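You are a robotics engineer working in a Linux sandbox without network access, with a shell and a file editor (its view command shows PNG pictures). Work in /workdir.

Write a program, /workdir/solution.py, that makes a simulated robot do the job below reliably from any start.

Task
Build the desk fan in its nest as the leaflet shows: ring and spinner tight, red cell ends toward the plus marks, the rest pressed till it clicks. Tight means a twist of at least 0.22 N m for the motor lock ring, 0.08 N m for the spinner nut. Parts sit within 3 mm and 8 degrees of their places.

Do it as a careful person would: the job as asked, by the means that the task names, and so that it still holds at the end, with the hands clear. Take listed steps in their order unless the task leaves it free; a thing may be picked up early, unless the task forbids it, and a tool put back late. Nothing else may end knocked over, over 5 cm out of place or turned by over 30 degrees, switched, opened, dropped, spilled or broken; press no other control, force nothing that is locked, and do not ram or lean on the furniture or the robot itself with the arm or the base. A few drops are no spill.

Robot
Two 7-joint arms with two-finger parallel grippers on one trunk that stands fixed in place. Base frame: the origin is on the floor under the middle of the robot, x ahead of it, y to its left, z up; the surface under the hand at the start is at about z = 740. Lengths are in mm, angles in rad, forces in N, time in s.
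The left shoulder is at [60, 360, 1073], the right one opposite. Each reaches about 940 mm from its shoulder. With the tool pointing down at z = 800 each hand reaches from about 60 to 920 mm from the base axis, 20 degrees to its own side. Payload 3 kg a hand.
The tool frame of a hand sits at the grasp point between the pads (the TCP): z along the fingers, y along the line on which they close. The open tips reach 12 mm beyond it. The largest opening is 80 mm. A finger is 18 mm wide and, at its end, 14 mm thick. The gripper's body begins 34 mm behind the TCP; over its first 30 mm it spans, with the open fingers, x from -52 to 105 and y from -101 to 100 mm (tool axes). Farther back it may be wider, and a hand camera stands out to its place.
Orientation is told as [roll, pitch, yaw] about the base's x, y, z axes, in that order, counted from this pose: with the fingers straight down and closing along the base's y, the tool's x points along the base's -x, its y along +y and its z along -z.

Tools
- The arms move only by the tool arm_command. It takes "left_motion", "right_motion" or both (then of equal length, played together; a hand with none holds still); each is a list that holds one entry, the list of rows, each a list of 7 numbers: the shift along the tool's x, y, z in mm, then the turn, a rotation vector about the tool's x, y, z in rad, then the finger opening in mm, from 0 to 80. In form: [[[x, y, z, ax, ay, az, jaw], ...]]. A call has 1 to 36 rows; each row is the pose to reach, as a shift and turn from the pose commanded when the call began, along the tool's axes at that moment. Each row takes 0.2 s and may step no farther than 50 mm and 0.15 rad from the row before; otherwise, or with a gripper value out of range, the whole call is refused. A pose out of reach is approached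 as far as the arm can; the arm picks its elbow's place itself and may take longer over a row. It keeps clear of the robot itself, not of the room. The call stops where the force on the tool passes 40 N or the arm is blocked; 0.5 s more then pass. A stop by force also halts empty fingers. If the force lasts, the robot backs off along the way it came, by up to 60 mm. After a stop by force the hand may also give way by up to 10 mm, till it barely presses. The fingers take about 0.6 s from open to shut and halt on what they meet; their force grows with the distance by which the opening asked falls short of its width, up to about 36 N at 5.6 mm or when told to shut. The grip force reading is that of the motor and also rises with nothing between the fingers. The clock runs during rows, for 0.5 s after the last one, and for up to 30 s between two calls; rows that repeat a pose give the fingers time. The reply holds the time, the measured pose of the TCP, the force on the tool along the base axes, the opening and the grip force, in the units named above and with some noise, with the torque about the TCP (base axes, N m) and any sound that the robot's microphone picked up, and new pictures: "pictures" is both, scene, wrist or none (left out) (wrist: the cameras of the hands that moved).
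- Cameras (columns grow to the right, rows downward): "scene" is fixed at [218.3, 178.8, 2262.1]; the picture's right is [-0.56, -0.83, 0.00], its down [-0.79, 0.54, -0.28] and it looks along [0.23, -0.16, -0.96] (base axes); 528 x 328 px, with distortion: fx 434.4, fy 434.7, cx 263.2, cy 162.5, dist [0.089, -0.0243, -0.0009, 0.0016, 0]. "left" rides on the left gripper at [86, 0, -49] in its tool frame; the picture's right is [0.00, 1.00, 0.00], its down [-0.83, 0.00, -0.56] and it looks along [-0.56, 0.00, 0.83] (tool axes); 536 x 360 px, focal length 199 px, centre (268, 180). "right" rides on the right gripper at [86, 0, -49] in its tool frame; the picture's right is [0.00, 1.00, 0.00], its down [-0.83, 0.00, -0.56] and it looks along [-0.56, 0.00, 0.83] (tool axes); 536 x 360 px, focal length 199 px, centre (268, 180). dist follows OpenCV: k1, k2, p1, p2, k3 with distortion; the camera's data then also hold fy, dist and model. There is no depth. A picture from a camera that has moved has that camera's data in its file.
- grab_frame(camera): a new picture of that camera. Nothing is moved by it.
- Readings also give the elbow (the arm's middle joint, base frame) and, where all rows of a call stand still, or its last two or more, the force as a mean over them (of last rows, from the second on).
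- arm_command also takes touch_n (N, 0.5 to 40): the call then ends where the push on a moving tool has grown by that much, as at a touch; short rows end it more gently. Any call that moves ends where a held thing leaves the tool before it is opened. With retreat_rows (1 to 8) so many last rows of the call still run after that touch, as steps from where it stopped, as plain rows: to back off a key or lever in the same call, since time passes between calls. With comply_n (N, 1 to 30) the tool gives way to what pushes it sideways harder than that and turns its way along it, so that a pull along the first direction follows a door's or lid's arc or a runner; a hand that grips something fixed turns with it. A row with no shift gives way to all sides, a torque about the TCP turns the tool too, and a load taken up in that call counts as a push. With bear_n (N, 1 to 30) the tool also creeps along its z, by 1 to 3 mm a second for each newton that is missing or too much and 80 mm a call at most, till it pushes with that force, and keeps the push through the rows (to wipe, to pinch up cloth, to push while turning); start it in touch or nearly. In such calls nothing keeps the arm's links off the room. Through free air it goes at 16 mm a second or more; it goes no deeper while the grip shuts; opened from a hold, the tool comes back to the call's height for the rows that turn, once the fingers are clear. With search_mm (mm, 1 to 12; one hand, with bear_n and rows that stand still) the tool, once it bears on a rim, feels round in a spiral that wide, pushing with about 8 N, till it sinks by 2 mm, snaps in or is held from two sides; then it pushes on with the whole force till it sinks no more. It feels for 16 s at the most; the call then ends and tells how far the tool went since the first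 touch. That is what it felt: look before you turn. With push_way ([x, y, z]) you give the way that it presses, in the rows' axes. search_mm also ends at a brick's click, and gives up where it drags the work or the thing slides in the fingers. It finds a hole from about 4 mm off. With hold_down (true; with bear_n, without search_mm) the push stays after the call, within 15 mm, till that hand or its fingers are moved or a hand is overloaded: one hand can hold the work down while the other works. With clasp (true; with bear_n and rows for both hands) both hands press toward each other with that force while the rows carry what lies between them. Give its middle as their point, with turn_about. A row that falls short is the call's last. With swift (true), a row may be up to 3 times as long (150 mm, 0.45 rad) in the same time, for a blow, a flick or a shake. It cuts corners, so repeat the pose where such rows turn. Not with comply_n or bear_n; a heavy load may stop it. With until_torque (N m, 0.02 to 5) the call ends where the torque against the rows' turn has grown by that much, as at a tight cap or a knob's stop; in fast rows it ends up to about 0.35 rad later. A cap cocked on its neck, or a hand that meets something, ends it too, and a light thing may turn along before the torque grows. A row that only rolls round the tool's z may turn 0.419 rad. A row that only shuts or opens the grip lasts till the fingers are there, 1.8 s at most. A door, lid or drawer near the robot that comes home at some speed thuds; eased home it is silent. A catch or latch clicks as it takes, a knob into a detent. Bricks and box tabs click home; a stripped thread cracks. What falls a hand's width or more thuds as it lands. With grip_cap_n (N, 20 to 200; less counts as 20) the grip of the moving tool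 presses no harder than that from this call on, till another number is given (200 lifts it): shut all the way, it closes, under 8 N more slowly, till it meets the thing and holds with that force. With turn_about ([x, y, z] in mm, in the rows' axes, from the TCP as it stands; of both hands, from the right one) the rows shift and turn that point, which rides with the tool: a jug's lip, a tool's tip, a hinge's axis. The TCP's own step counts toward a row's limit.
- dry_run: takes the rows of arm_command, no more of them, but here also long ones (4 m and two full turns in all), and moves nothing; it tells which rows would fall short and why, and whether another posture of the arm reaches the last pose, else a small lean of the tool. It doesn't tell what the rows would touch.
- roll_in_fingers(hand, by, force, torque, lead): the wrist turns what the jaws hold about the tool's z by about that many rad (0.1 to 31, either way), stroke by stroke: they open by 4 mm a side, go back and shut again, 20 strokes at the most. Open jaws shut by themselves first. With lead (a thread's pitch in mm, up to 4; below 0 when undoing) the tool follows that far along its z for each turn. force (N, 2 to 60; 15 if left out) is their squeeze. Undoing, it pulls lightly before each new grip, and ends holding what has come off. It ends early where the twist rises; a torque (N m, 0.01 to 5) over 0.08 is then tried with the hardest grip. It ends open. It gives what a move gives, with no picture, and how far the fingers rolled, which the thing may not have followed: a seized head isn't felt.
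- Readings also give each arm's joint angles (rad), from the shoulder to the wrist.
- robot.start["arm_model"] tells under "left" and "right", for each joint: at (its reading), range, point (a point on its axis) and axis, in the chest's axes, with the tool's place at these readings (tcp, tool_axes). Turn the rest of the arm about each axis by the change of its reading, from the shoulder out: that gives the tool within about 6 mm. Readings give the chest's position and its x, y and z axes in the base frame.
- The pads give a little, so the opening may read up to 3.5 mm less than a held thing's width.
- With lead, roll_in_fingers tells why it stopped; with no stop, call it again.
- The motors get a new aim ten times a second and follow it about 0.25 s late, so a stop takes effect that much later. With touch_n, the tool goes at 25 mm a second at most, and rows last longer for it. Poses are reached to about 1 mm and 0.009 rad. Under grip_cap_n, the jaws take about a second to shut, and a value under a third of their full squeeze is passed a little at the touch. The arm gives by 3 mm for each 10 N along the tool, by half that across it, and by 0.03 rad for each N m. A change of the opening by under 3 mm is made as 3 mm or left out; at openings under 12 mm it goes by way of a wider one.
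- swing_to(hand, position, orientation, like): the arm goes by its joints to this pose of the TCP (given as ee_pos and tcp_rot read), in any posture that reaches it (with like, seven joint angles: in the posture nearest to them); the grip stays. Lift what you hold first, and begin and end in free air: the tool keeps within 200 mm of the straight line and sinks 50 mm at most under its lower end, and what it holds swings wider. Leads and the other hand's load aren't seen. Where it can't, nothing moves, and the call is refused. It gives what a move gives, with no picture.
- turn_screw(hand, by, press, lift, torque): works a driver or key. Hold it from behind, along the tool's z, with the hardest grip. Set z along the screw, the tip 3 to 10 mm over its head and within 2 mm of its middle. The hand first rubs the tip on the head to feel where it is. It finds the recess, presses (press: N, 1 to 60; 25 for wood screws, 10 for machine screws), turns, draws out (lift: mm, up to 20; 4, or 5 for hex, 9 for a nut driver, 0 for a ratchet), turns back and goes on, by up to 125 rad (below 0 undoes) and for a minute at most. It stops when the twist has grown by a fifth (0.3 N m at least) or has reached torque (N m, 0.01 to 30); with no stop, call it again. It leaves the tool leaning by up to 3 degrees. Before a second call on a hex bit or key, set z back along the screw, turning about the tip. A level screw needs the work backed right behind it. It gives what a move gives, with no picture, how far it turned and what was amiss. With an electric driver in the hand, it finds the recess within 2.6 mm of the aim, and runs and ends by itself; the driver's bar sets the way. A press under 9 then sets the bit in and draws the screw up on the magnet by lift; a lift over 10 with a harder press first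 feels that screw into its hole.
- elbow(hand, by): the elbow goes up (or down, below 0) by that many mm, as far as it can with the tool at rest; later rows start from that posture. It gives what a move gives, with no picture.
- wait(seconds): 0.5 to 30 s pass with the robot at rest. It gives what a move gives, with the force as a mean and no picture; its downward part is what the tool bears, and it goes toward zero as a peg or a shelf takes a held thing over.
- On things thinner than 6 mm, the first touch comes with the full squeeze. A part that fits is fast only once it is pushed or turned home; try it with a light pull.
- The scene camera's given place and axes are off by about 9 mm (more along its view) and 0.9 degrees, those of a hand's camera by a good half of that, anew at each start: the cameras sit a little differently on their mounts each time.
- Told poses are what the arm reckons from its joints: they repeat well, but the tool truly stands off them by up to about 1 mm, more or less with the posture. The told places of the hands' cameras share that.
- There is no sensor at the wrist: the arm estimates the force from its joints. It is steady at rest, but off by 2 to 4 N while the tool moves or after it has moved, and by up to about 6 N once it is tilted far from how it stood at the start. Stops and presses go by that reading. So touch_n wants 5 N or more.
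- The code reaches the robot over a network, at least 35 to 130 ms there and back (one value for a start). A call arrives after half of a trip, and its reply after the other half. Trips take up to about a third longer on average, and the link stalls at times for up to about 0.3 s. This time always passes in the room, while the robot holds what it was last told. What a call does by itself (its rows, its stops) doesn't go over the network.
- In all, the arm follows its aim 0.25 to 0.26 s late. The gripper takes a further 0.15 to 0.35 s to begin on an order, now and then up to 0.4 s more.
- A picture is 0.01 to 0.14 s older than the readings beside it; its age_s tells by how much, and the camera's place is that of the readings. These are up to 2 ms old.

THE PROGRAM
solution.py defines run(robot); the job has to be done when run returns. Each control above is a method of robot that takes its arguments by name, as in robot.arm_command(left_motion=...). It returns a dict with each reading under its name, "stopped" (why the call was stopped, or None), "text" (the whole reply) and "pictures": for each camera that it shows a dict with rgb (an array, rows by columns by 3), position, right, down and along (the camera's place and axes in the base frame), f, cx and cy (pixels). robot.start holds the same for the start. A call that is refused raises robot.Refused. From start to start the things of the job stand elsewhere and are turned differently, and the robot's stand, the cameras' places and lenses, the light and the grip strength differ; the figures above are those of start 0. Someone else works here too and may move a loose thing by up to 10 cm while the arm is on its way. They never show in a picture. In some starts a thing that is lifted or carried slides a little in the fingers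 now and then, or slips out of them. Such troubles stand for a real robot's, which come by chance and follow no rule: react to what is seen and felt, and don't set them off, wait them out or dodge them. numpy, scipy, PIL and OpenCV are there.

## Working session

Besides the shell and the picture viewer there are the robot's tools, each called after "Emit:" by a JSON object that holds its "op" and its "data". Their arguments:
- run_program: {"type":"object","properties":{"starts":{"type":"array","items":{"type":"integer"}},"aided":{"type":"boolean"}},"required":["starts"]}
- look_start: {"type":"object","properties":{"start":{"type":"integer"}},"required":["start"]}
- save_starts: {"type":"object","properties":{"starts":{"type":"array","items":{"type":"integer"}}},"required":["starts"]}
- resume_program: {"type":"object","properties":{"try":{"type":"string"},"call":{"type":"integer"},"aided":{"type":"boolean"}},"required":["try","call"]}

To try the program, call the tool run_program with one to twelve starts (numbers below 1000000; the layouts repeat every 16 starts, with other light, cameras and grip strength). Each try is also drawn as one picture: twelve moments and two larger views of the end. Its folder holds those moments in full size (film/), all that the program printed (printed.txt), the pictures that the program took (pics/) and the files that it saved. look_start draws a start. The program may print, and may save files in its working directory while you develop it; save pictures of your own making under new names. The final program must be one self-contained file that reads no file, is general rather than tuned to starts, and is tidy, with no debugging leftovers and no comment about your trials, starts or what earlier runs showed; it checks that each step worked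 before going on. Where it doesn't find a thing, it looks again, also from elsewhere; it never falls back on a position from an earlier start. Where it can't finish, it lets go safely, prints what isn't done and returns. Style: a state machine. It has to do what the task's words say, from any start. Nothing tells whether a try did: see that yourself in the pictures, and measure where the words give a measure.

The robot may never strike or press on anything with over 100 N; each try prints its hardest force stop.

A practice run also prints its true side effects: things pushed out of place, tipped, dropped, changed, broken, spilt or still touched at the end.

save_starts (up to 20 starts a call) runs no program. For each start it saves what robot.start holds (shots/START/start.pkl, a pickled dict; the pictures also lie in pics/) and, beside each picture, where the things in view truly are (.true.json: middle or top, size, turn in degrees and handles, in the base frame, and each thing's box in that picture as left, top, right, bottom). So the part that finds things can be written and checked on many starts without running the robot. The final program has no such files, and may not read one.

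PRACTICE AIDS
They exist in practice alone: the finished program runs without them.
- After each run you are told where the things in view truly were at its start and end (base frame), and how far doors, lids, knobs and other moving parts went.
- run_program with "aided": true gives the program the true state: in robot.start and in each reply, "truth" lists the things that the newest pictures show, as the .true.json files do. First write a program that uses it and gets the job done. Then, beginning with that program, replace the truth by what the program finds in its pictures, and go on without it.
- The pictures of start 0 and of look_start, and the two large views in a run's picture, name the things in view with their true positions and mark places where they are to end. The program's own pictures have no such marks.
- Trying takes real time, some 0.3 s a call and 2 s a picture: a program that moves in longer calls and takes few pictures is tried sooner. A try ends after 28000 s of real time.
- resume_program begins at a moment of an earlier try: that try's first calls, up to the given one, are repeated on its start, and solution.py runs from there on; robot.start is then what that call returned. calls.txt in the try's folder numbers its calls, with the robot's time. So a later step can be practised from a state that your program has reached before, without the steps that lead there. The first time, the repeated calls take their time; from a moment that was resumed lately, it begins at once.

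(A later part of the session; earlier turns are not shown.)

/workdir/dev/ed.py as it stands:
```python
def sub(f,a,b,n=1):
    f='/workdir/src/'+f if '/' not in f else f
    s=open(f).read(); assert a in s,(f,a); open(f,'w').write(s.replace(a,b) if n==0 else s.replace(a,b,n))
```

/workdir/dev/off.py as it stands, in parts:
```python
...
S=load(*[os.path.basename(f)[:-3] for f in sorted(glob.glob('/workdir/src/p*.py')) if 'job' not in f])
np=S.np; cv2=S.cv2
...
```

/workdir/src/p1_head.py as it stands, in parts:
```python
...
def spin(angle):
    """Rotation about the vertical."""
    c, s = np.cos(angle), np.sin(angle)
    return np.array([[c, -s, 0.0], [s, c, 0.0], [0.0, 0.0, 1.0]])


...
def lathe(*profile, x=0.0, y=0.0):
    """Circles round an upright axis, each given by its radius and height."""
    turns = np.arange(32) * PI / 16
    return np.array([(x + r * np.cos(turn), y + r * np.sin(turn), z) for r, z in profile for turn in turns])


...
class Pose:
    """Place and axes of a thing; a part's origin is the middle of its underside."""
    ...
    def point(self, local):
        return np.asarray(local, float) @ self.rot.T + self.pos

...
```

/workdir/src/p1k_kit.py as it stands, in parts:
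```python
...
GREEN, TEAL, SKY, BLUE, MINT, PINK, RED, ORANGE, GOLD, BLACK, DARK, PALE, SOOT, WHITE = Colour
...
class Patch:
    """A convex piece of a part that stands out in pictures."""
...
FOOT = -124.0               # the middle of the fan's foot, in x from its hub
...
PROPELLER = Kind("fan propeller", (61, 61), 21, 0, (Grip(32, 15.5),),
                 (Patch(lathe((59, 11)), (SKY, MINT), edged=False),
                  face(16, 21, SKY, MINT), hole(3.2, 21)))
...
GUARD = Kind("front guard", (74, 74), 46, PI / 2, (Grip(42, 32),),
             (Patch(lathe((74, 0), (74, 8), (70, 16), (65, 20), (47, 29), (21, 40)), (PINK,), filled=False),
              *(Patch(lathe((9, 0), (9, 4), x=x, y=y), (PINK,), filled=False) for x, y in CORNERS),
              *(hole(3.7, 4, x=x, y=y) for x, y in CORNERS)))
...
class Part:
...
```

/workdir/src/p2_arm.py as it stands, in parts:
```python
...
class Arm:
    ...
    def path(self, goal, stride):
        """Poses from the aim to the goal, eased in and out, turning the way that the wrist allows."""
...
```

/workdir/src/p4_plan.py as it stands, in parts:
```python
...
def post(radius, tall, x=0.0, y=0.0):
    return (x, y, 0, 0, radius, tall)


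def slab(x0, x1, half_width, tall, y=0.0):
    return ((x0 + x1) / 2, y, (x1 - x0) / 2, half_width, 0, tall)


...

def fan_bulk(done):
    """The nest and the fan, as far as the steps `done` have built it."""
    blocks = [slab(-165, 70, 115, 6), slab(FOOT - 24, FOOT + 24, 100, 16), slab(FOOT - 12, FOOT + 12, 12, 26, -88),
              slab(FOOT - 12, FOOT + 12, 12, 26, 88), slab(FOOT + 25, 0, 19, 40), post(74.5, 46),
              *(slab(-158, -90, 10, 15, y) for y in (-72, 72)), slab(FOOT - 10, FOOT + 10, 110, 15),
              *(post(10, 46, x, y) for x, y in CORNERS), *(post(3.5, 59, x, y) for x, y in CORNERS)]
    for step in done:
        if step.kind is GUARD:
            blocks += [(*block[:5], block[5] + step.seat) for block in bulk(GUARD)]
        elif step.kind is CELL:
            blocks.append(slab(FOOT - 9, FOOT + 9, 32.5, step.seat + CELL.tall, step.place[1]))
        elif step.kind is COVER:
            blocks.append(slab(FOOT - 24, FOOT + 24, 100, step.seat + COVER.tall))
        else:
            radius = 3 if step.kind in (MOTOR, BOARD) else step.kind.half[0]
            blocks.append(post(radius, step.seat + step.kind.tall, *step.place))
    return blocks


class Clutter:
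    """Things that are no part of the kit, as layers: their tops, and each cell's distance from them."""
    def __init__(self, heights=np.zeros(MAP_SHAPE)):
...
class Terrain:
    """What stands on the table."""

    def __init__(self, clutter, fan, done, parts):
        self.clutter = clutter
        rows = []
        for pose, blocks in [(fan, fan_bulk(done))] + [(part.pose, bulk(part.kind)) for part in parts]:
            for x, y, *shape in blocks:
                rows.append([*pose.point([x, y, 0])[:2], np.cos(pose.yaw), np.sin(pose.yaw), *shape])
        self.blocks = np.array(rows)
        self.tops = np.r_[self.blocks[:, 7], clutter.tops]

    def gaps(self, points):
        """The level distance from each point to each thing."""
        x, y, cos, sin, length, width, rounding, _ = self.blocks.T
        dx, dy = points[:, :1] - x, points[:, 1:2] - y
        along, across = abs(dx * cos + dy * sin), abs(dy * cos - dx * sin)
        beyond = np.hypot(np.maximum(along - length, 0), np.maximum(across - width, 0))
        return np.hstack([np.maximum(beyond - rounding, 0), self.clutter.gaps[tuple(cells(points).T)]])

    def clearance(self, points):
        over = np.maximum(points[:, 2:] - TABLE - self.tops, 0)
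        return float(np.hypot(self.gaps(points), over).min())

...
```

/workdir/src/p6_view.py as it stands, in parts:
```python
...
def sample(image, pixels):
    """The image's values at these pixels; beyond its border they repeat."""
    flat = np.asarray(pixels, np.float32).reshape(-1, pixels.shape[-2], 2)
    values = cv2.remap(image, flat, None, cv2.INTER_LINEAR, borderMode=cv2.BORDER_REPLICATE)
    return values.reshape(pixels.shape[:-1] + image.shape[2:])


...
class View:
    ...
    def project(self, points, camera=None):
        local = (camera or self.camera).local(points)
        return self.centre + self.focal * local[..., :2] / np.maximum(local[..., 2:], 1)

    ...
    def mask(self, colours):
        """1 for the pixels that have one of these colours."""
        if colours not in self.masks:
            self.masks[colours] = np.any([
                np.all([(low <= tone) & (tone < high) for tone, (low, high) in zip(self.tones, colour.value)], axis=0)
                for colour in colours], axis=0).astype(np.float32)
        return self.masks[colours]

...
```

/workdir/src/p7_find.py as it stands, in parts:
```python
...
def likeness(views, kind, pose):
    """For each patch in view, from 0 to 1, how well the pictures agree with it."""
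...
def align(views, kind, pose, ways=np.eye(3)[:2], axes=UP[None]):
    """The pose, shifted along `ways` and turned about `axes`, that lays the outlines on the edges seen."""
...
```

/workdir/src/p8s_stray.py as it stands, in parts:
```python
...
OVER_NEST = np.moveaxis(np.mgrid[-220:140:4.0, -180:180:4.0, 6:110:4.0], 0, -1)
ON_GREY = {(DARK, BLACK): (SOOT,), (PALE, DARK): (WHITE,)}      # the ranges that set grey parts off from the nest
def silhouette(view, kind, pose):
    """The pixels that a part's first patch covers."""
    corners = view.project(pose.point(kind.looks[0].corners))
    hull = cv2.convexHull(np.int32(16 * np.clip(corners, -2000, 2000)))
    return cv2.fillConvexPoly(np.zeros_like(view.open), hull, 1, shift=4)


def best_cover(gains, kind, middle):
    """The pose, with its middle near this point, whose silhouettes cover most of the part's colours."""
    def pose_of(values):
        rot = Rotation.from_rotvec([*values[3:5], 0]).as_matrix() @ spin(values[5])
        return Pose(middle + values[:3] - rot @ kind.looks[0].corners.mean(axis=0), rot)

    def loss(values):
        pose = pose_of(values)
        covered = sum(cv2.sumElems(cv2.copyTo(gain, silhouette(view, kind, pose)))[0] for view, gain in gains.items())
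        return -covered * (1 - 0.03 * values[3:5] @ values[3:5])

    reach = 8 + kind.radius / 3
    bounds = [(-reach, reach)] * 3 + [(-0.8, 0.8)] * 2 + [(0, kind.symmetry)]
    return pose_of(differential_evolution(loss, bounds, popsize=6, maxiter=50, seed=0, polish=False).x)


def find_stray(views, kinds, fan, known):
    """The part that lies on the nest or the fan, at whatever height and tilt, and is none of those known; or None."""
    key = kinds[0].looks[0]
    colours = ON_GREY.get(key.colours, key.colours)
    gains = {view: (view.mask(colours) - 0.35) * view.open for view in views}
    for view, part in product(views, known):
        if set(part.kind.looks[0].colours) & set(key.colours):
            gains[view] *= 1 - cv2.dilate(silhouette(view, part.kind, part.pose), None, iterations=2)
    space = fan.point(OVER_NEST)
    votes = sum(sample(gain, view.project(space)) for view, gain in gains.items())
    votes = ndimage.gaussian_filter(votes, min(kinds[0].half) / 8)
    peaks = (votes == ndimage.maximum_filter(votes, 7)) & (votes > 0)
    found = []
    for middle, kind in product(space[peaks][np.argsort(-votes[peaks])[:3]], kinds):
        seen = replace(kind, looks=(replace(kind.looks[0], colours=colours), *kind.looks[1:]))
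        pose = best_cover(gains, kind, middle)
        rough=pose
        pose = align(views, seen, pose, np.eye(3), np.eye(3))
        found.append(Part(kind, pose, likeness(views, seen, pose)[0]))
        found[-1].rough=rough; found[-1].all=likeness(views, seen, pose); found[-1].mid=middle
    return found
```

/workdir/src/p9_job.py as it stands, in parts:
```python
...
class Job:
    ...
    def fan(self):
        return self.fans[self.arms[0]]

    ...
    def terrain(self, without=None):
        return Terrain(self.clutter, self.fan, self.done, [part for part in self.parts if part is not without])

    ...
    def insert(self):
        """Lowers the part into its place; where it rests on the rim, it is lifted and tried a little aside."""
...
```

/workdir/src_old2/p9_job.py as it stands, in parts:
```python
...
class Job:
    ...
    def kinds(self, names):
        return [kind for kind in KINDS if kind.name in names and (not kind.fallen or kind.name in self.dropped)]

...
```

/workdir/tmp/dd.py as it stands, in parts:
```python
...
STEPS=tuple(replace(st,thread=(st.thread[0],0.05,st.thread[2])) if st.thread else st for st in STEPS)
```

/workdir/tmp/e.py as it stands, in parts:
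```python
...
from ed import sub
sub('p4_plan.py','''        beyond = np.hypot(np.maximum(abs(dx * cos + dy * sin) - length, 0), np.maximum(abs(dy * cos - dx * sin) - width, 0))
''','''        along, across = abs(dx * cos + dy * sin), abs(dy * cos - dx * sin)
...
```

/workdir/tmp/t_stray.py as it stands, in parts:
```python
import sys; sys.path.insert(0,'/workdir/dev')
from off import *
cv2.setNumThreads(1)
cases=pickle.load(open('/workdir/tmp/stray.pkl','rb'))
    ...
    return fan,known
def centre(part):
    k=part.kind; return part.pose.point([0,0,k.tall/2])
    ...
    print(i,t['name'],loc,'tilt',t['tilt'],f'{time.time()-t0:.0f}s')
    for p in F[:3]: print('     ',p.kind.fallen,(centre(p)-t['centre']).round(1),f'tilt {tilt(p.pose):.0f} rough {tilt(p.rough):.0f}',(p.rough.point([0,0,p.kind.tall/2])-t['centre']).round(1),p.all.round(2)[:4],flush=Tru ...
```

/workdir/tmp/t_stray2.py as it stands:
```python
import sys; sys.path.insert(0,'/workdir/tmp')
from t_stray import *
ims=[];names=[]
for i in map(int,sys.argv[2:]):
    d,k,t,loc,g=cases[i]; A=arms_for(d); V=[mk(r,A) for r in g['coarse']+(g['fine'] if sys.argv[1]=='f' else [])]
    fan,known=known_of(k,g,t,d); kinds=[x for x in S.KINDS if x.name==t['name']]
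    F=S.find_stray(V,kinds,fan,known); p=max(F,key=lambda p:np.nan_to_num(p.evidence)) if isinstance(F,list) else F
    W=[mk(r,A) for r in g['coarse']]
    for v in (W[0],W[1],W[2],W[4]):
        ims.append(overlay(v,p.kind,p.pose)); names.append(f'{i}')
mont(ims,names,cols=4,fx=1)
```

View /workdir/tmp/a.png

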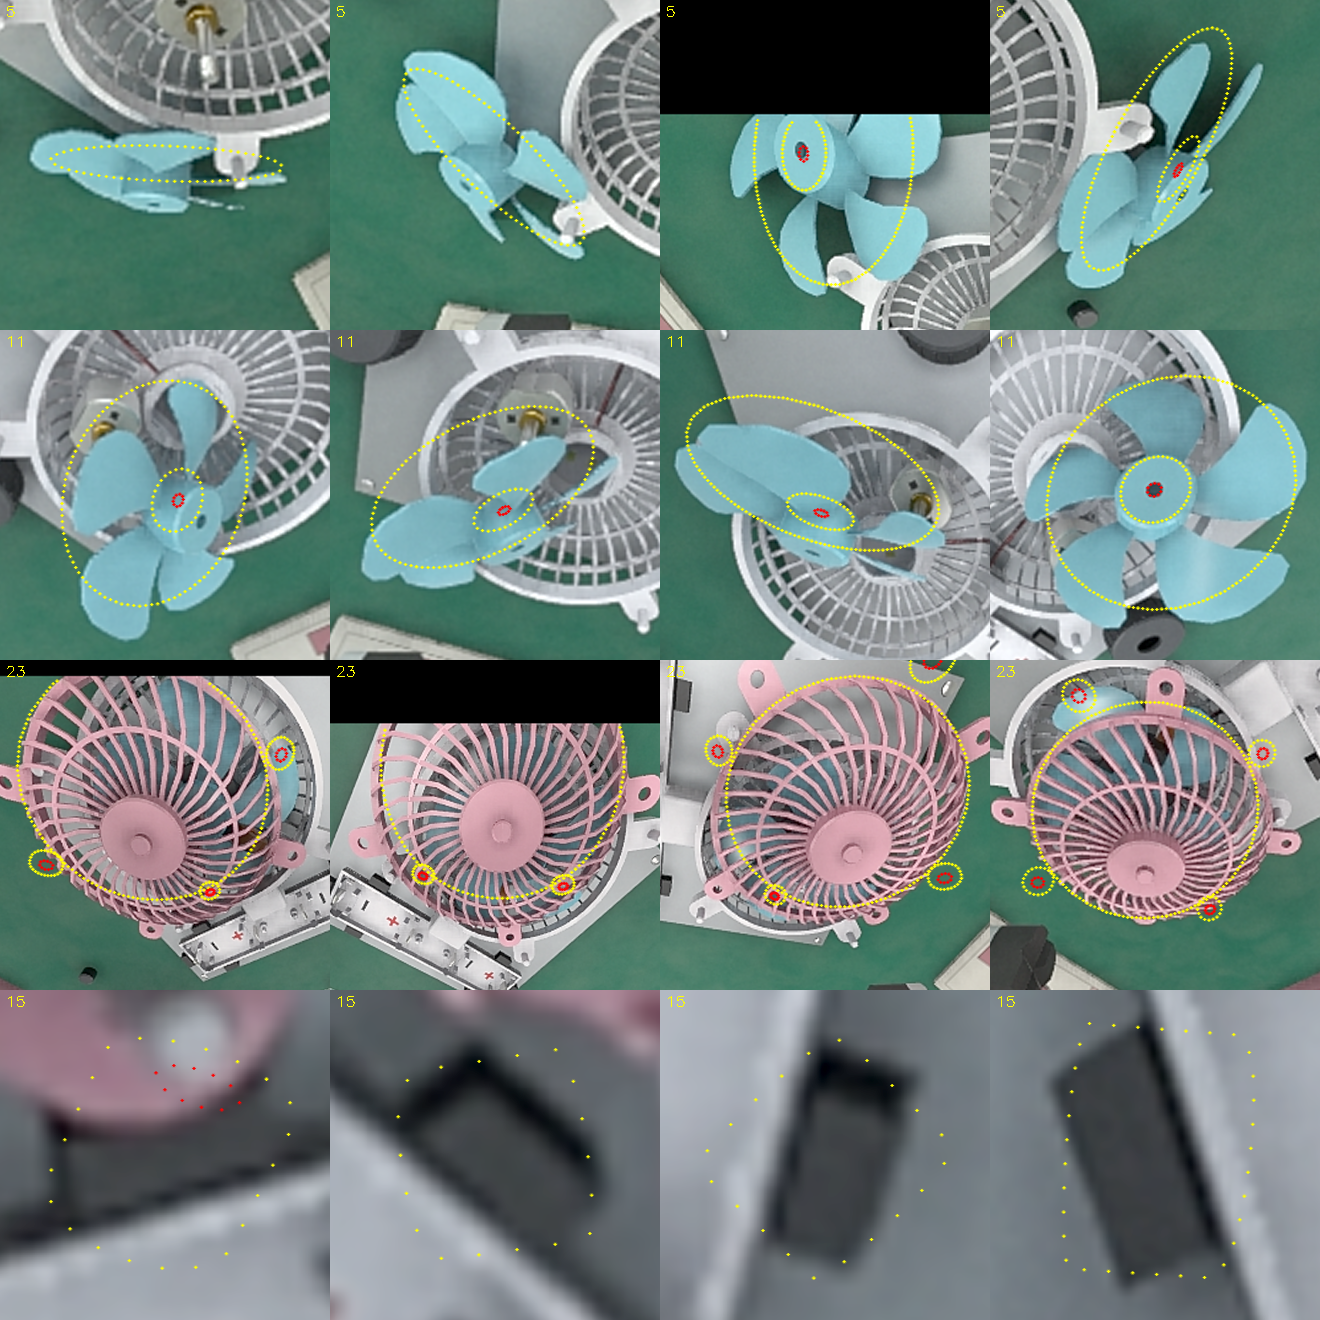

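```bash
cd /workdir; python3 - <<'E'
import sys; sys.path.insert(0,'/workdir/dev')
from ed import sub
sub('p1k_kit.py',"(Patch(lathe((59, 11)), (SKY, MINT), edged=False),","(Patch(lathe((50, 3), (59, 11), (50, 19)), (SKY, MINT), edged=False),")
s=open('src/p8s_stray.py').read()
a=s.index('def best_cover')
s=s[:a]+'''def best_cover(gains, kind, middle):
    """The part, with its middle near this point, whose silhouettes gain the most."""
    def pose_of(values):
        rot = Rotation.from_rotvec([*values[3:5], 0]).as_matrix() @ spin(values[5])
        return Pose(middle + values[:3] - rot @ kind.looks[0].corners.mean(axis=0), rot)

    def loss(values):
        pose = pose_of(values)
        covered = sum(cv2.sumElems(cv2.copyTo(gain, silhouette(view, kind, pose)))[0] for view, gain in gains.items())
        return -covered * (1 - 0.05 * values[3:5] @ values[3:5])

    reach = 8 + kind.radius / 3
    bounds = [(-reach, reach)] * 3 + [(-0.8, 0.8)] * 2 + [(0, kind.symmetry)]
    best = differential_evolution(loss, bounds, popsize=6, maxiter=80, tol=0.002, seed=0, polish=False)
    return Part(kind, pose_of(best.x), -best.fun)


def find_stray(views, kinds, fan, terrain, known):
    """The part that lies on the nest or the fan, at whatever height and tilt, and is none of those known; or None."""
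    key = kinds[0].looks[0]
    colours = ON_GREY.get(key.colours, key.colours)
    airy = kinds[0] in (PROPELLER, GUARD)
    gains = {view: (view.mask(colours) - (0.12 if airy else 0.4)) * view.open for view in views}
    for view, part in product(views, known):
        if set(part.kind.looks[0].colours) & set(key.colours):
            gains[view] *= 1 - cv2.dilate(silhouette(view, part.kind, part.pose), None, iterations=2)
    space = fan.point(OVER_NEST)
    votes = sum(sample(gain, view.project(space)) for view, gain in gains.items())
    votes = ndimage.gaussian_filter(votes, min(kinds[0].half) / 8)
    peaks = (votes == ndimage.maximum_filter(votes, 7)) & (votes > 0)
    middles = [point for point in space[peaks][np.argsort(-votes[peaks])] if airy or terrain.clearance(point[None])]
    found = []
    for middle in middles[:4]:
        part = max((best_cover(gains, kind, middle) for kind in kinds), key=lambda part: part.evidence)
        seen = replace(part.kind, looks=(replace(part.kind.looks[0], colours=colours), *part.kind.looks[1:]))
        pose = align(views, seen, part.pose, np.eye(3), np.eye(3))
        found.append(Part(part.kind, pose, likeness(views, seen, pose)[0]))
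        found[-1].rough=part.pose; found[-1].all=np.r_[part.evidence/1000,likeness(views, seen, pose)]; found[-1].mid=middle
    return found
'''
open('src/p8s_stray.py','w').write(s)
sub('p4_plan.py','''def fan_bulk(done):
    """The nest and the fan, as far as the steps `done` have built it."""
''','''def fan_bulk(done, hollow):
    """The nest and the fan, as far as the steps `done` have built it; its basket may count as solid."""
    basket = [post(26, 23), *(post(7, z + 4, x, y) for x, y, z in lathe((68, 42), (56, 18)))]
''')
sub('p4_plan.py',"slab(FOOT + 25, 0, 19, 40), post(74.5, 46),\n","slab(FOOT + 25, -66, 19, 40),\n              *(basket if hollow else [post(74.5, 46)]),\n")
sub('p4_plan.py',"def __init__(self, clutter, fan, done, parts):","def __init__(self, clutter, fan, done, parts, hollow=False):")
sub('p4_plan.py',"fan_bulk(done))]","fan_bulk(done, hollow))]")
E
python3 - <<'E'
s=open('/workdir/tmp/t_stray.py').read()
s=s.replace("F=S.find_stray(V,kinds,fan,known)","F=S.find_stray(V,kinds,fan,terrain_of(k,fan,d),known)")
s=s.replace("def centre(part)","""def terrain_of(k,fan,d):
    n=0 if d.startswith('035') else min(k,5 if k>4 else 3)
    return S.Terrain(S.Clutter(),fan,list(S.STEPS[:n]),[],True)
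def centre(part)""").replace("F[:3]","F[:2]")
open('/workdir/tmp/t_stray.py','w').write(s)
s=open('/workdir/tmp/t_stray2.py').read()
s=s.replace("F=S.find_stray(V,kinds,fan,known)","F=S.find_stray(V,kinds,fan,terrain_of(k,fan,d),known)")
open('/workdir/tmp/t_stray2.py','w').write(s)
E
(python3 tmp/t_stray.py c 2 5 8 11 13 23 33 35 20 30 42 50 0 3 6 9 > tmp/o1.txt 2>&1 &  python3 tmp/t_stray.py c 1 4 10 15 17 25 26 28 31 32 34 36 40 43 44 46 47 48 49 > tmp/o2.txt 2>&1; wait); cat tmp/o1.txt tmp/o2.txt
```

```text
0 fan motor [ 16. -13.  28.] tilt 85 7s
      1 [-25.4  72.6  13.2] tilt 23 rough 29 [-25.2  71.8  13. ] [5.42 1.   0.02 0.  ]
      1 [-24.7  75.2  10.8] tilt 30 rough 29 [-25.1  71.5   8.9] [5.22 1.   0.02 0.  ]
2 fan propeller [-5.  4. 42.] tilt 25 2s
      0 [ 1.1  1.1 -1.7] tilt 21 rough 18 [ 4.  -2.1 -8.2] [30.42  0.71  1.    1.  ]
      0 [-198.1  158.7   72.3] tilt 45 rough 45 [-198.1  158.7   72.3] [6.13 0.54 0.57 0.11]
3 fan motor [ -5. -17.  51.] tilt 0 7s
      1 [ 15.3 -45.6  -4.7] tilt 36 rough 34 [ 15.1 -49.8 -10. ] [4.58 1.   0.1  0.  ]
      1 [ 12.5 -44.7 -24. ] tilt 29 rough 29 [ 14.6 -45.7 -26.1] [3.94 1.   0.   0.  ]
5 fan propeller [  62. -109.   30.] tilt 26 1s
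      0 [-5.6  1.7  2.8] tilt 24 rough 23 [-8.5  2.8 -0.6] [16.96  0.65  1.    0.8 ]
      0 [-279.6  275.8   67.7] tilt 52 rough 52 [-279.6  275.8   67.7] [7.16 0.6  0.17 0.07]
6 fan motor [ -58. -110.   35.] tilt 0 7s
      1 [66.9 48.3  9.6] tilt 24 rough 28 [65.7 50.4  6. ] [5.16 1.   0.04 0.  ]
      1 [68.3 48.2  6.4] tilt 28 rough 30 [65.6 50.4  1.9] [4.95 1.   0.02 0.  ]
8 fan propeller [  22. -121.   32.] tilt 27 1s
      0 [ 2.1  6.2 -7. ] tilt 33 rough 25 [-2.8  8.3 -0.2] [18.7   0.77  1.     nan]
      0 [-226.6   -3.3   30.4] tilt 27 rough 27 [-226.6   -3.3   30.4] [3.42 0.54 0.91 0.03]
9 fan motor [-26. -31.  38.] tilt 0 7s
      1 [38.3 99.5 -5.2] tilt 23 rough 28 [36.9 94.1 -9.1] [3.98 1.   0.02 0.  ]
      1 [40.1 96.6 -0.3] tilt 25 rough 30 [37.2 94.4 -5.1] [4.11 1.   0.03 0.  ]
11 fan propeller [ 24. -27.  56.] tilt 44 2s
      0 [  0.8 -11.4 -27.1] tilt 32 rough 32 [  1.5 -10.  -22.1] [26.23  0.66  0.99  0.43]
      0 [-242.   186.7   48.2] tilt 50 rough 50 [-239.9  189.1   49.1] [7.9  0.65 0.45 0.84]
13 front guard [21. 79. 55.] tilt 24 1s
      0 [-0.7 -1.2  0.2] tilt 20 rough 9 [-4.1 -6.7 -4.9] [50.77  0.7   0.18  0.08]
20 foot cover [-141.  119.   24.] tilt 8 3s
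      0 [1.3 0.1 0. ] tilt 8 rough 7 [-4.2 14.8 -1.7] [20.58  0.97  1.  ]
      0 [248.7 -89.6 -57.9] tilt 46 rough 46 [249.5 -89.9 -58.3] [0.24 0.15  nan]
23 front guard [ 8. 25. 69.] tilt 0 2s
      0 [ -2.5  -1.6 -18.2] tilt 21 rough 23 [ -4.   -0.7 -19.2] [56.64  0.41  0.07  0.  ]
      0 [84.9 66.   3.9] tilt 16 rough 11 [87.  66.5  1.1] [8.09 0.06 0.   0.  ]
30 foot cover [-94. 117.  29.] tilt 11 4s
      0 [ 0.2 -0.6 -0.8] tilt 11 rough 10 [ 0.3 -2.7  0.9] [28.58  0.91  1.  ]
      0 [ 0.9  4.1 -2.1] tilt 12 rough 11 [ 3.5 17.1 -3.5] [24.94  0.78  0.3 ]
33 front guard [ 18. 101.  50.] tilt 22 1s
      0 [-0.2 -0.6  1.6] tilt 20 rough 9 [-4.3 -7.6  0.1] [5.201e+01 8.400e-01 2.000e-02 8.000e-02]
35 front guard [-10. 120.  55.] tilt 28 2s
      0 [ 0.2 -3.7 -1.4] tilt 20 rough 8 [ -1.1 -11.7  -4.9] [41.44  0.57  0.06  0.12]
      0 [203.6  -4.5  11. ] tilt 40 rough 38 [188.6  -7.   19. ] [1.38 0.39 0.   0.27]
42 foot cover [-124.   70.   28.] tilt 4 3s
      0 [0.8 0.3 1.4] tilt 4 rough 17 [  9.9 -10.5  35.8] [21.33  0.98  1.  ]
      0 [29.3 11.7 32.8] tilt 19 rough 9 [29.9 11.9 32.3] [14.54  0.15  0.07]
50 foot cover [-119.   84.   31.] tilt 12 2s
      0 [303.  103.3  30.7] tilt 36 rough 32 [296.6 100.8  34.4] [0.26 0.37  nan]
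      0 [130.3 -54.2  23.1] tilt 52 rough 50 [132.3 -54.4  24.1] [1.69 0.09 0.66]
1 motor lock ring [ 31. -48.  55.] tilt 8 7s
      2 [-0.  -2.2 -2.4] tilt 7 rough 7 [ 0.4 -2.3 -4.2] [9.05 0.86  nan 0.06]
      2 [-237.8  -98.3   53.2] tilt 20 rough 21 [-241.2 -104.3   52.2] [1.86 0.4   nan  nan]
4 motor lock ring [-82. -81.  24.] tilt 162 3s
      1 [-158.4  -91.    72.2] tilt 23 rough 34 [-155.8  -87.9   74.8] [1.67 0.05  nan 0.22]
      1 [-139.9  158.8  102.2] tilt 11 rough 11 [-140.2  157.2   99.1] [3.16 0.    nan 0.08]
10 motor lock ring [ -44. -118.   16.] tilt 13 4s
      2 [-0.3 -1.6 -1.9] tilt 16 rough 16 [-0.3 -1.7 -2.6] [6.03 0.94  nan 0.05]
      0 [-157.5  -32.3   90.3] tilt 19 rough 21 [-161.7  -33.9   88.9] [1.9  0.41  nan  nan]
15 retaining cap [-72.  90.  12.] tilt 0 11s
      1 [-162.2 -238.3   82.5] tilt 13 rough 21 [-158.4 -236.5   84.3] [0.29 0.18 0.1 ]
      1 [-131.5 -127.   100.3] tilt 22 rough 22 [-134.3 -126.7   98.7] [0.44 0.11 0.29]
17 battery cell [-50. -83.  15.] tilt 168 4s
      0 [-0.6 -0.8  0.3] tilt 2 rough 3 [ 0.  -2.6 -0.4] [2.01 0.48 0.2 ]
      0 [-108.4  225.9   89.9] tilt 31 rough 27 [-108.6  226.1   89.5] [1.41 0.29 0.  ]
25 retaining cap [-80.  92.  12.] tilt 0 11s
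      1 [-133.6 -266.2  101.8] tilt 1 rough 1 [-128.  -265.1  102.3] [0.34 0.08 0.22]
      1 [-148.5 -215.3  106.4] tilt 5 rough 4 [-150.2 -217.4  104.9] [0.33 0.08  nan]
26 centre cap [-39.  88.  11.] tilt 180 6s
      1 [155.4   2.   78. ] tilt 36 rough 33 [162.9   1.9  72.6] [0.62 0.22  nan 0.32]
      1 [ 179.6 -173.2   77.8] tilt 12 rough 11 [ 186.  -174.2   73.9] [1.29 0.21 0.05  nan]
28 battery cell [-106.  -67.   25.] tilt 159 4s
      0 [-1.3 -1.5 -0.3] tilt 14 rough 13 [-1.3 -1.4 -0.4] [3.77 0.92 0.74]
      0 [-48.2 201.8  79.6] tilt 10 rough 10 [-47.2 201.1  81.3] [1.87 0.29 0.  ]
31 speed knob [-122.   48.   61.] tilt 11 1s
      2 [-0.4 -0.7 -2. ] tilt 10 rough 6 [-1.  -0.3 -2.4] [1.95 0.66 0.04]
32 spinner nut [  1. -72.  53.] tilt 0 1s
      0 [-0.7 -1.2  0.5] tilt 1 rough 7 [-0.7 -1.3  2. ] [2.19 0.98  nan]
34 spinner nut [-71. -99.  13.] tilt 0 0s
36 retaining cap [-85.  31.  12.] tilt 0 11s
      1 [-2.1 -1.1  8.2] tilt 26 rough 23 [-2.6 -1.2  7.6] [0.35 0.28 0.24]
      2 [-120.9  -87.4  106.2] tilt 19 rough 19 [-124.6  -85.   106.3] [0.32 0.09 0.31]
40 battery cell [-49. 109.  15.] tilt 158 4s
      0 [-0.6 -0.  -0.4] tilt 2 rough 1 [-0.9  0.2  0.8] [3.53 0.81 0.63]
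      0 [-142.8  -54.6   86.8] tilt 2 rough 8 [-146.6  -54.2   85.2] [2.68 0.17 0.  ]
43 speed knob [-82.  52.  13.] tilt 180 1s
      1 [-1.6 -0.4  3.3] tilt 23 rough 20 [-1.2 -1.   6. ] [0.86 0.58  nan]
44 retaining cap [10. 92. 14.] tilt 90 11s
      1 [-244.7  -48.5   87.6] tilt 17 rough 19 [-242.3  -47.5   89.1] [0.37 0.11  nan]
      1 [-228.7 -218.3   91.7] tilt 19 rough 19 [-232.1 -225.1   89. ] [0.18 0.09 0.19]
46 centre cap [-31.  30.  81.] tilt 6 6s
      0 [ 0.5 -0.   0. ] tilt 6 rough 33 [-0.3  0.7  3.3] [1.14 0.76 1.   0.93]
      1 [161.1  72.6   5. ] tilt 36 rough 32 [155.3  71.4  10.3] [0.48 0.41  nan 0.47]
47 battery cell [  30. -135.   13.] tilt 145 4s
      0 [ 0.1 -1.8 -0.6] tilt 9 rough 15 [ 0.2 -1.8 -0.2] [1.59 0.81 0.  ]
      0 [ 0.2 -1.5 -0.7] tilt 10 rough 6 [-1.4  2.7  4. ] [1.49 0.8  0.  ]
48 battery cell [-61. -58.  15.] tilt 22 4s
      0 [-0.3 -0.8  0.9] tilt 8 rough 7 [ 0.  -1.5 -0.4] [1.39 0.36 0.06]
      0 [-140.9  209.4   60.2] tilt 3 rough 5 [-139.2  206.4   63.1] [1.42 0.19 0.  ]
49 speed board [-104.  -67.   34.] tilt 6 4s
      0 [-127.7  -44.2   37. ] tilt 20 rough 19 [-123.7  -44.6   40.5] [0.38 0.29 0.   0.  ]
      0 [-114.5  216.8   37.8] tilt 21 rough 18 [-118.5  219.8   36.7] [0.53 0.23 0.   0.  ]
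```

```bash
cd /workdir; python3 - <<'E'
import sys; sys.path.insert(0,'/workdir/dev')
from ed import sub
s=open('src/p8s_stray.py').read()
a=s.index('def best_cover')
s=s[:a]+'''def best_cover(gains, kind, spot):
    """The part, at any height and tilt over about this spot, whose silhouettes gain the most."""
    def pose_of(values):
        rot = Rotation.from_rotvec([*values[3:5], 0]).as_matrix() @ spin(values[5])
        return Pose(spot + values[:3] - rot @ kind.looks[0].corners.mean(axis=0), rot)

    def loss(values):
        pose = pose_of(values)
        covered = sum(cv2.sumElems(cv2.copyTo(gain, silhouette(view, kind, pose)))[0] for view, gain in gains.items())
        return -covered * (1 - 0.05 * values[3:5] @ values[3:5])

    reach = 8 + kind.radius / 3
    bounds = [(-reach, reach), (-reach, reach), (-reach, 2*reach), (-0.8, 0.8), (-0.8, 0.8), (0, kind.symmetry)]
    best = differential_evolution(loss, bounds, popsize=6, maxiter=80, tol=0.002, seed=0, polish=False)
    return Part(kind, pose_of(best.x), -best.fun)


def find_stray(views, kinds, fan, terrain, known):
    """The part that lies on the nest or the fan, at whatever height and tilt, and is none of those known; or None."""
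    key = kinds[0].looks[0]
    colours = ON_GREY.get(key.colours, key.colours)
    airy = kinds[0] in (PROPELLER, GUARD)
    gains = {view: (view.mask(colours) - (0.2 if airy else 0.4)) * view.open for view in views}
    for view, part in product(views, known):
        if set(part.kind.looks[0].colours) & set(key.colours):
            gains[view] *= 1 - cv2.dilate(silhouette(view, part.kind, part.pose), None, iterations=2)
    space = fan.point(OVER_NEST)
    votes = sum(sample(gain - 0.3 * (1 - view.open), view.project(space)) for view, gain in gains.items())
    votes = ndimage.gaussian_filter(votes, min(kinds[0].half) / 8)
    floor = (terrain.tops * (terrain.gaps(space[:, :, 0].reshape(-1, 3)) == 0)).max(axis=1)
    votes *= OVER_NEST[..., 2] > floor.reshape(*space.shape[:2], 1)
    peaks = (votes == ndimage.maximum_filter(votes, (7, 7, 15))) & (votes > 0)
    found = []
    for spot in space[peaks][np.argsort(-votes[peaks])[:4]]:
        part = max((best_cover(gains, kind, spot) for kind in kinds), key=lambda part: part.evidence)
        seen = replace(part.kind, looks=(replace(part.kind.looks[0], colours=colours), *part.kind.looks[1:]))
        pose = align(views, seen, part.pose, np.eye(3), np.eye(3))
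        found.append(Part(part.kind, pose, likeness(views, seen, pose)[0]))
        found[-1].rough=part.pose; found[-1].all=np.r_[part.evidence/1000,likeness(views, seen, pose)]; found[-1].mid=spot
    return found
'''
open('src/p8s_stray.py','w').write(s)
s=open('/workdir/tmp/t_stray.py').read()
s=s.replace("p.all.round(2)[:4]","(p.mid-t['centre']).round(),p.all.round(2)[:4]").replace("cv2.setNumThreads(1)","cv2.setNumThreads(1); np.set_printoptions(suppress=True)")
open('/workdir/tmp/t_stray.py','w').write(s)
E
(python3 tmp/t_stray.py c 2 5 8 11 13 23 33 35 20 30 42 50 1 4 10 15 > tmp/o1.txt 2>&1 &  python3 tmp/t_stray.py c 17 25 26 28 31 32 34 36 40 43 44 46 47 48 49 > tmp/o2.txt 2>&1; wait); cat tmp/o1.txt tmp/o2.txt
```

```text
1 motor lock ring [ 31. -48.  55.] tilt 8 3s
      2 [-0.  -2.2 -2.4] tilt 7 rough 7 [ 0.3 -2.1 -3.5] [  4.  -2. -17.] [9.06 0.86  nan 0.06]
      2 [-238.   -98.4   53.2] tilt 20 rough 20 [-242.  -103.9   52.1] [-253. -113.   51.] [1.86 0.4   nan  nan]
2 fan propeller [-5.  4. 42.] tilt 25 0s
      0 [ 1.2  0.7 -1.5] tilt 23 rough 20 [ 2.7 -2.7 -0.4] [ 12.  -6. -16.] [26.82  0.72  1.    1.  ]
4 motor lock ring [-82. -81.  24.] tilt 162 3s
      2 [-0.3 -0.2 -1.6] tilt 17 rough 10 [-0.5 -0.6 -4. ] [ -6. -11. -14.] [5.46 0.62  nan 0.84]
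      1 [-159.1  -93.    70.7] tilt 18 rough 27 [-155.9  -88.1   74.3] [-139.  -71.   82.] [1.68 0.06  nan 0.23]
5 fan propeller [  62. -109.   30.] tilt 26 1s
      0 [-4.4  3.3  0.4] tilt 29 rough 27 [-8.2  3.  -2.7] [-19.   5. -20.] [14.63  0.72  1.    0.22]
      0 [-258.1  270.4   86. ] tilt 56 rough 55 [-262.9  265.9   87.2] [-283.  237.   76.] [5.59 0.58 0.39 0.6 ]
8 fan propeller [  22. -121.   32.] tilt 27 0s
      0 [ 3.1 11.1 -2.8] tilt 32 rough 28 [-2.3  8.9 -1. ] [-13.  12. -22.] [16.08  0.75  1.    0.19]
10 motor lock ring [ -44. -118.   16.] tilt 13 3s
      0 [-0.3 -1.5 -1.6] tilt 16 rough 17 [-0.3 -1.9 -2.6] [ -0.   1. -10.] [6.03 0.95 1.    nan]
      2 [-156.6  -26.8   90.8] tilt 20 rough 21 [-161.4  -34.6   89.2] [-176.  -47.   90.] [1.9  0.38  nan  nan]
11 fan propeller [ 24. -27.  56.] tilt 44 1s
      0 [-2.7 -0.4 -0.8] tilt 43 rough 41 [-5.2 -5.  -1.1] [  4. -14. -46.] [25.17  0.68  1.    0.96]
13 front guard [21. 79. 55.] tilt 24 1s
      0 [-0.3  0.4  1.4] tilt 22 rough 19 [-1.8 -3.4  3.1] [  3.  -7. -45.] [45.92  0.84  0.16  0.04]
15 retaining cap [-72.  90.  12.] tilt 0 14s
      0 [ 0.8 -0.4  0.5] tilt 7 rough 20 [ 0.2  1.1 -4.4] [-0. -2. -2.] [0.14 0.38 0.89  nan]
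      1 [ -23.9 -160.    -1.4] tilt 20 rough 17 [ -23.6 -160.    -2.5] [ -20. -158.    6.] [0.26 0.28 0.9 ]
20 foot cover [-141.  119.   24.] tilt 8 1s
      0 [  5.4 -10.6   1.5] tilt 8 rough 6 [ 11.5 -24.7   3.8] [ 25. -67.  -6.] [20.23  0.74  0.03]
23 front guard [ 8. 25. 69.] tilt 0 3s
      0 [-0.6  0.2  0. ] tilt 1 rough 2 [-2.5 -0.1  3.6] [ 32.  23. -59.] [58.33  0.83  0.    0.02]
      0 [-0.7  0.3  0.2] tilt 1 rough 2 [-3.4  0.2  5.5] [-24.  34. -59.] [58.26  0.83  0.    0.01]
30 foot cover [-94. 117.  29.] tilt 11 1s
      0 [ 0.2 -0.6 -0.8] tilt 11 rough 11 [ 0.2 -2.3  0.3] [-10. -45.  -7.] [28.65  0.91  1.  ]
      0 [ 0.8  3.4 -1.9] tilt 12 rough 11 [ 3.3 17.2 -3.9] [  7.  59. -23.] [24.9   0.8   0.48]
33 front guard [ 18. 101.  50.] tilt 22 1s
      0 [-0.2 -0.6  1.6] tilt 20 rough 17 [-1.6 -3.7  3.3] [  2.  -9. -40.] [46.08  0.84  0.08  0.06]
35 front guard [-10. 120.  55.] tilt 28 1s
      0 [-0.1  0.6  0.6] tilt 27 rough 24 [-1.  -3.6  2.9] [  2.  -4. -49.] [37.67  0.85  0.1   0.07]
42 foot cover [-124.   70.   28.] tilt 4 2s
      0 [0.8 0.3 1.4] tilt 4 rough 18 [ 10.  -10.1  35.7] [ 52. -38.  78.] [21.36  0.98  1.  ]
      0 [0.7 0.3 1.3] tilt 4 rough 4 [ 0.9 -0.2  1.6] [ -4. -30. -10.] [33.58  0.98  1.  ]
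50 foot cover [-119.   84.   31.] tilt 12 1s
      0 [ 0.1 -0.7 -0.3] tilt 12 rough 12 [ 0.1 -0.7 -0.8] [ -5. -32. -13.] [29.72  0.96  1.  ]
17 battery cell [-50. -83.  15.] tilt 168 5s
      0 [-0.1 -1.9 -1. ] tilt 2 rough 4 [-0.4 -1.6  0. ] [  8. -18.   7.] [2.03 0.47 0.5 ]
      0 [  4.9 125.4  37.7] tilt 21 rough 21 [  4.9 125.5  38.4] [-12. 138.  39.] [0.76 0.38 0.59]
25 retaining cap [-80.  92.  12.] tilt 0 12s
      1 [ -16.8 -160.8   -4.1] tilt 28 rough 26 [ -17.  -160.3   -2.5] [ -16. -160.    6.] [0.19 0.35 0.43]
      1 [-75.7 -20.9   0.6] tilt 17 rough 21 [-76.7 -20.7  -2.1] [-72. -23.   6.] [0.23 0.32  nan]
26 centre cap [-39.  88.  11.] tilt 180 5s
      0 [-74.7 -23.5   9.8] tilt 15 rough 10 [-79.4 -22.3   5.8] [-77. -28.   7.] [2.32 0.38 0.99 0.12]
      0 [ -74.1 -138.6   14. ] tilt 25 rough 13 [ -76.8 -138.9   13.2] [ -77. -140.    7.] [2.16 0.34 0.95 0.11]
28 battery cell [-106.  -67.   25.] tilt 159 5s
      0 [-1.5 -0.4 -0.5] tilt 14 rough 14 [-1.3 -0.6 -0.7] [-3.  4. -3.] [3.77 0.92 0.  ]
      0 [ 60.8 111.2  31.2] tilt 26 rough 24 [ 61.3 110.6  31. ] [ 45. 123.  29.] [0.83 0.34 0.19]
31 speed knob [-122.   48.   61.] tilt 11 2s
      2 [-0.4 -0.7 -2. ] tilt 10 rough 5 [-0.9 -0.2 -2.3] [-2. -0.  1.] [1.95 0.66 0.04]
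32 spinner nut [  1. -72.  53.] tilt 0 1s
      0 [-0.7 -1.2  0.6] tilt 1 rough 7 [-0.9 -1.4  1.9] [-2. -2.  1.] [2.19 0.98  nan]
34 spinner nut [-71. -99.  13.] tilt 0 2s
      2 [ 0.1  0.3 -2.2] tilt 3 rough 5 [-0.1  0.5  0.4] [-1. -1.  1.] [1.31 0.81 0.05]
36 retaining cap [-85.  31.  12.] tilt 0 14s
      1 [-71.5  39.7   1.5] tilt 32 rough 27 [-72.1  40.4  -3.2] [-67.  38.   6.] [0.18 0.31  nan]
      1 [-11.4  39.5  -3.3] tilt 8 rough 4 [-10.3  39.1  -3.9] [-7. 37.  6.] [0.22 0.31 0.65]
40 battery cell [-49. 109.  15.] tilt 158 4s
      0 [-0.6 -0.1 -0.5] tilt 7 rough 7 [-0.6 -0.2  1.6] [ 1. -1.  3.] [3.53 0.8  0.64]
      0 [  5.9 -66.5  37.7] tilt 14 rough 14 [  5.  -66.5  37.7] [-11. -53.  39.] [1.06 0.34 0.18]
43 speed knob [-82.  52.  13.] tilt 180 2s
      1 [-1.6 -0.5  3.3] tilt 22 rough 18 [-1.6 -0.9  4.6] [-2.  0.  9.] [0.86 0.58  nan]
44 retaining cap [10. 92. 14.] tilt 90 14s
      1 [ 0.3  0.  -1.4] tilt 11 rough 11 [ 1.1  0.1 -2.6] [-2. -0.  4.] [0.31 0.43 0.47]
      1 [-107.2 -162.9   -7.7] tilt 5 rough 4 [-106.  -162.3   -4.8] [-103. -160.    4.] [0.17 0.35 0.33]
46 centre cap [-31.  30.  81.] tilt 6 7s
      2 [-82.8  35.6 -63.2] tilt 11 rough 6 [-85.4  35.2 -64.5] [-84.  31. -63.] [2.25 0.4   nan 0.11]
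      0 [-82.3 -81.4 -56.1] tilt 22 rough 17 [-84.9 -80.9 -57.6] [-85. -81. -63.] [2.1  0.35 0.96 0.12]
47 battery cell [  30. -135.   13.] tilt 145 5s
      0 [-0.  -2.2 -0.7] tilt 14 rough 14 [-0.9  1.7  2.8] [ 2. 21.  9.] [1.5  0.79 0.47]
      0 [-223.4  285.3   66.2] tilt 2 rough 2 [-229.1  287.5   64.3] [-248.  283.   61.] [1.46 0.2  0.  ]
48 battery cell [-61. -58.  15.] tilt 22 4s
      0 [-0.2 -0.7  0.8] tilt 5 rough 3 [ 0.1 -1.5 -1. ] [-11.  17.   3.] [1.39 0.36 0.06]
      0 [-0.2 -0.8  0.8] tilt 7 rough 7 [ 0.8 -3.4 -1.9] [ 12. -23.  -1.] [1.29 0.36 0.06]
49 speed board [-104.  -67.   34.] tilt 6 5s
      0 [-101.8  -14.8   60.5] tilt 13 rough 9 [-104.7  -18.6   60.3] [-117.  -37.   36.] [0.41 0.27 0.   0.  ]
      0 [-112.8  214.5   39.5] tilt 20 rough 18 [-118.   216.6   37.3] [-115.  215.   36.] [0.53 0.25 0.   0.  ]
```

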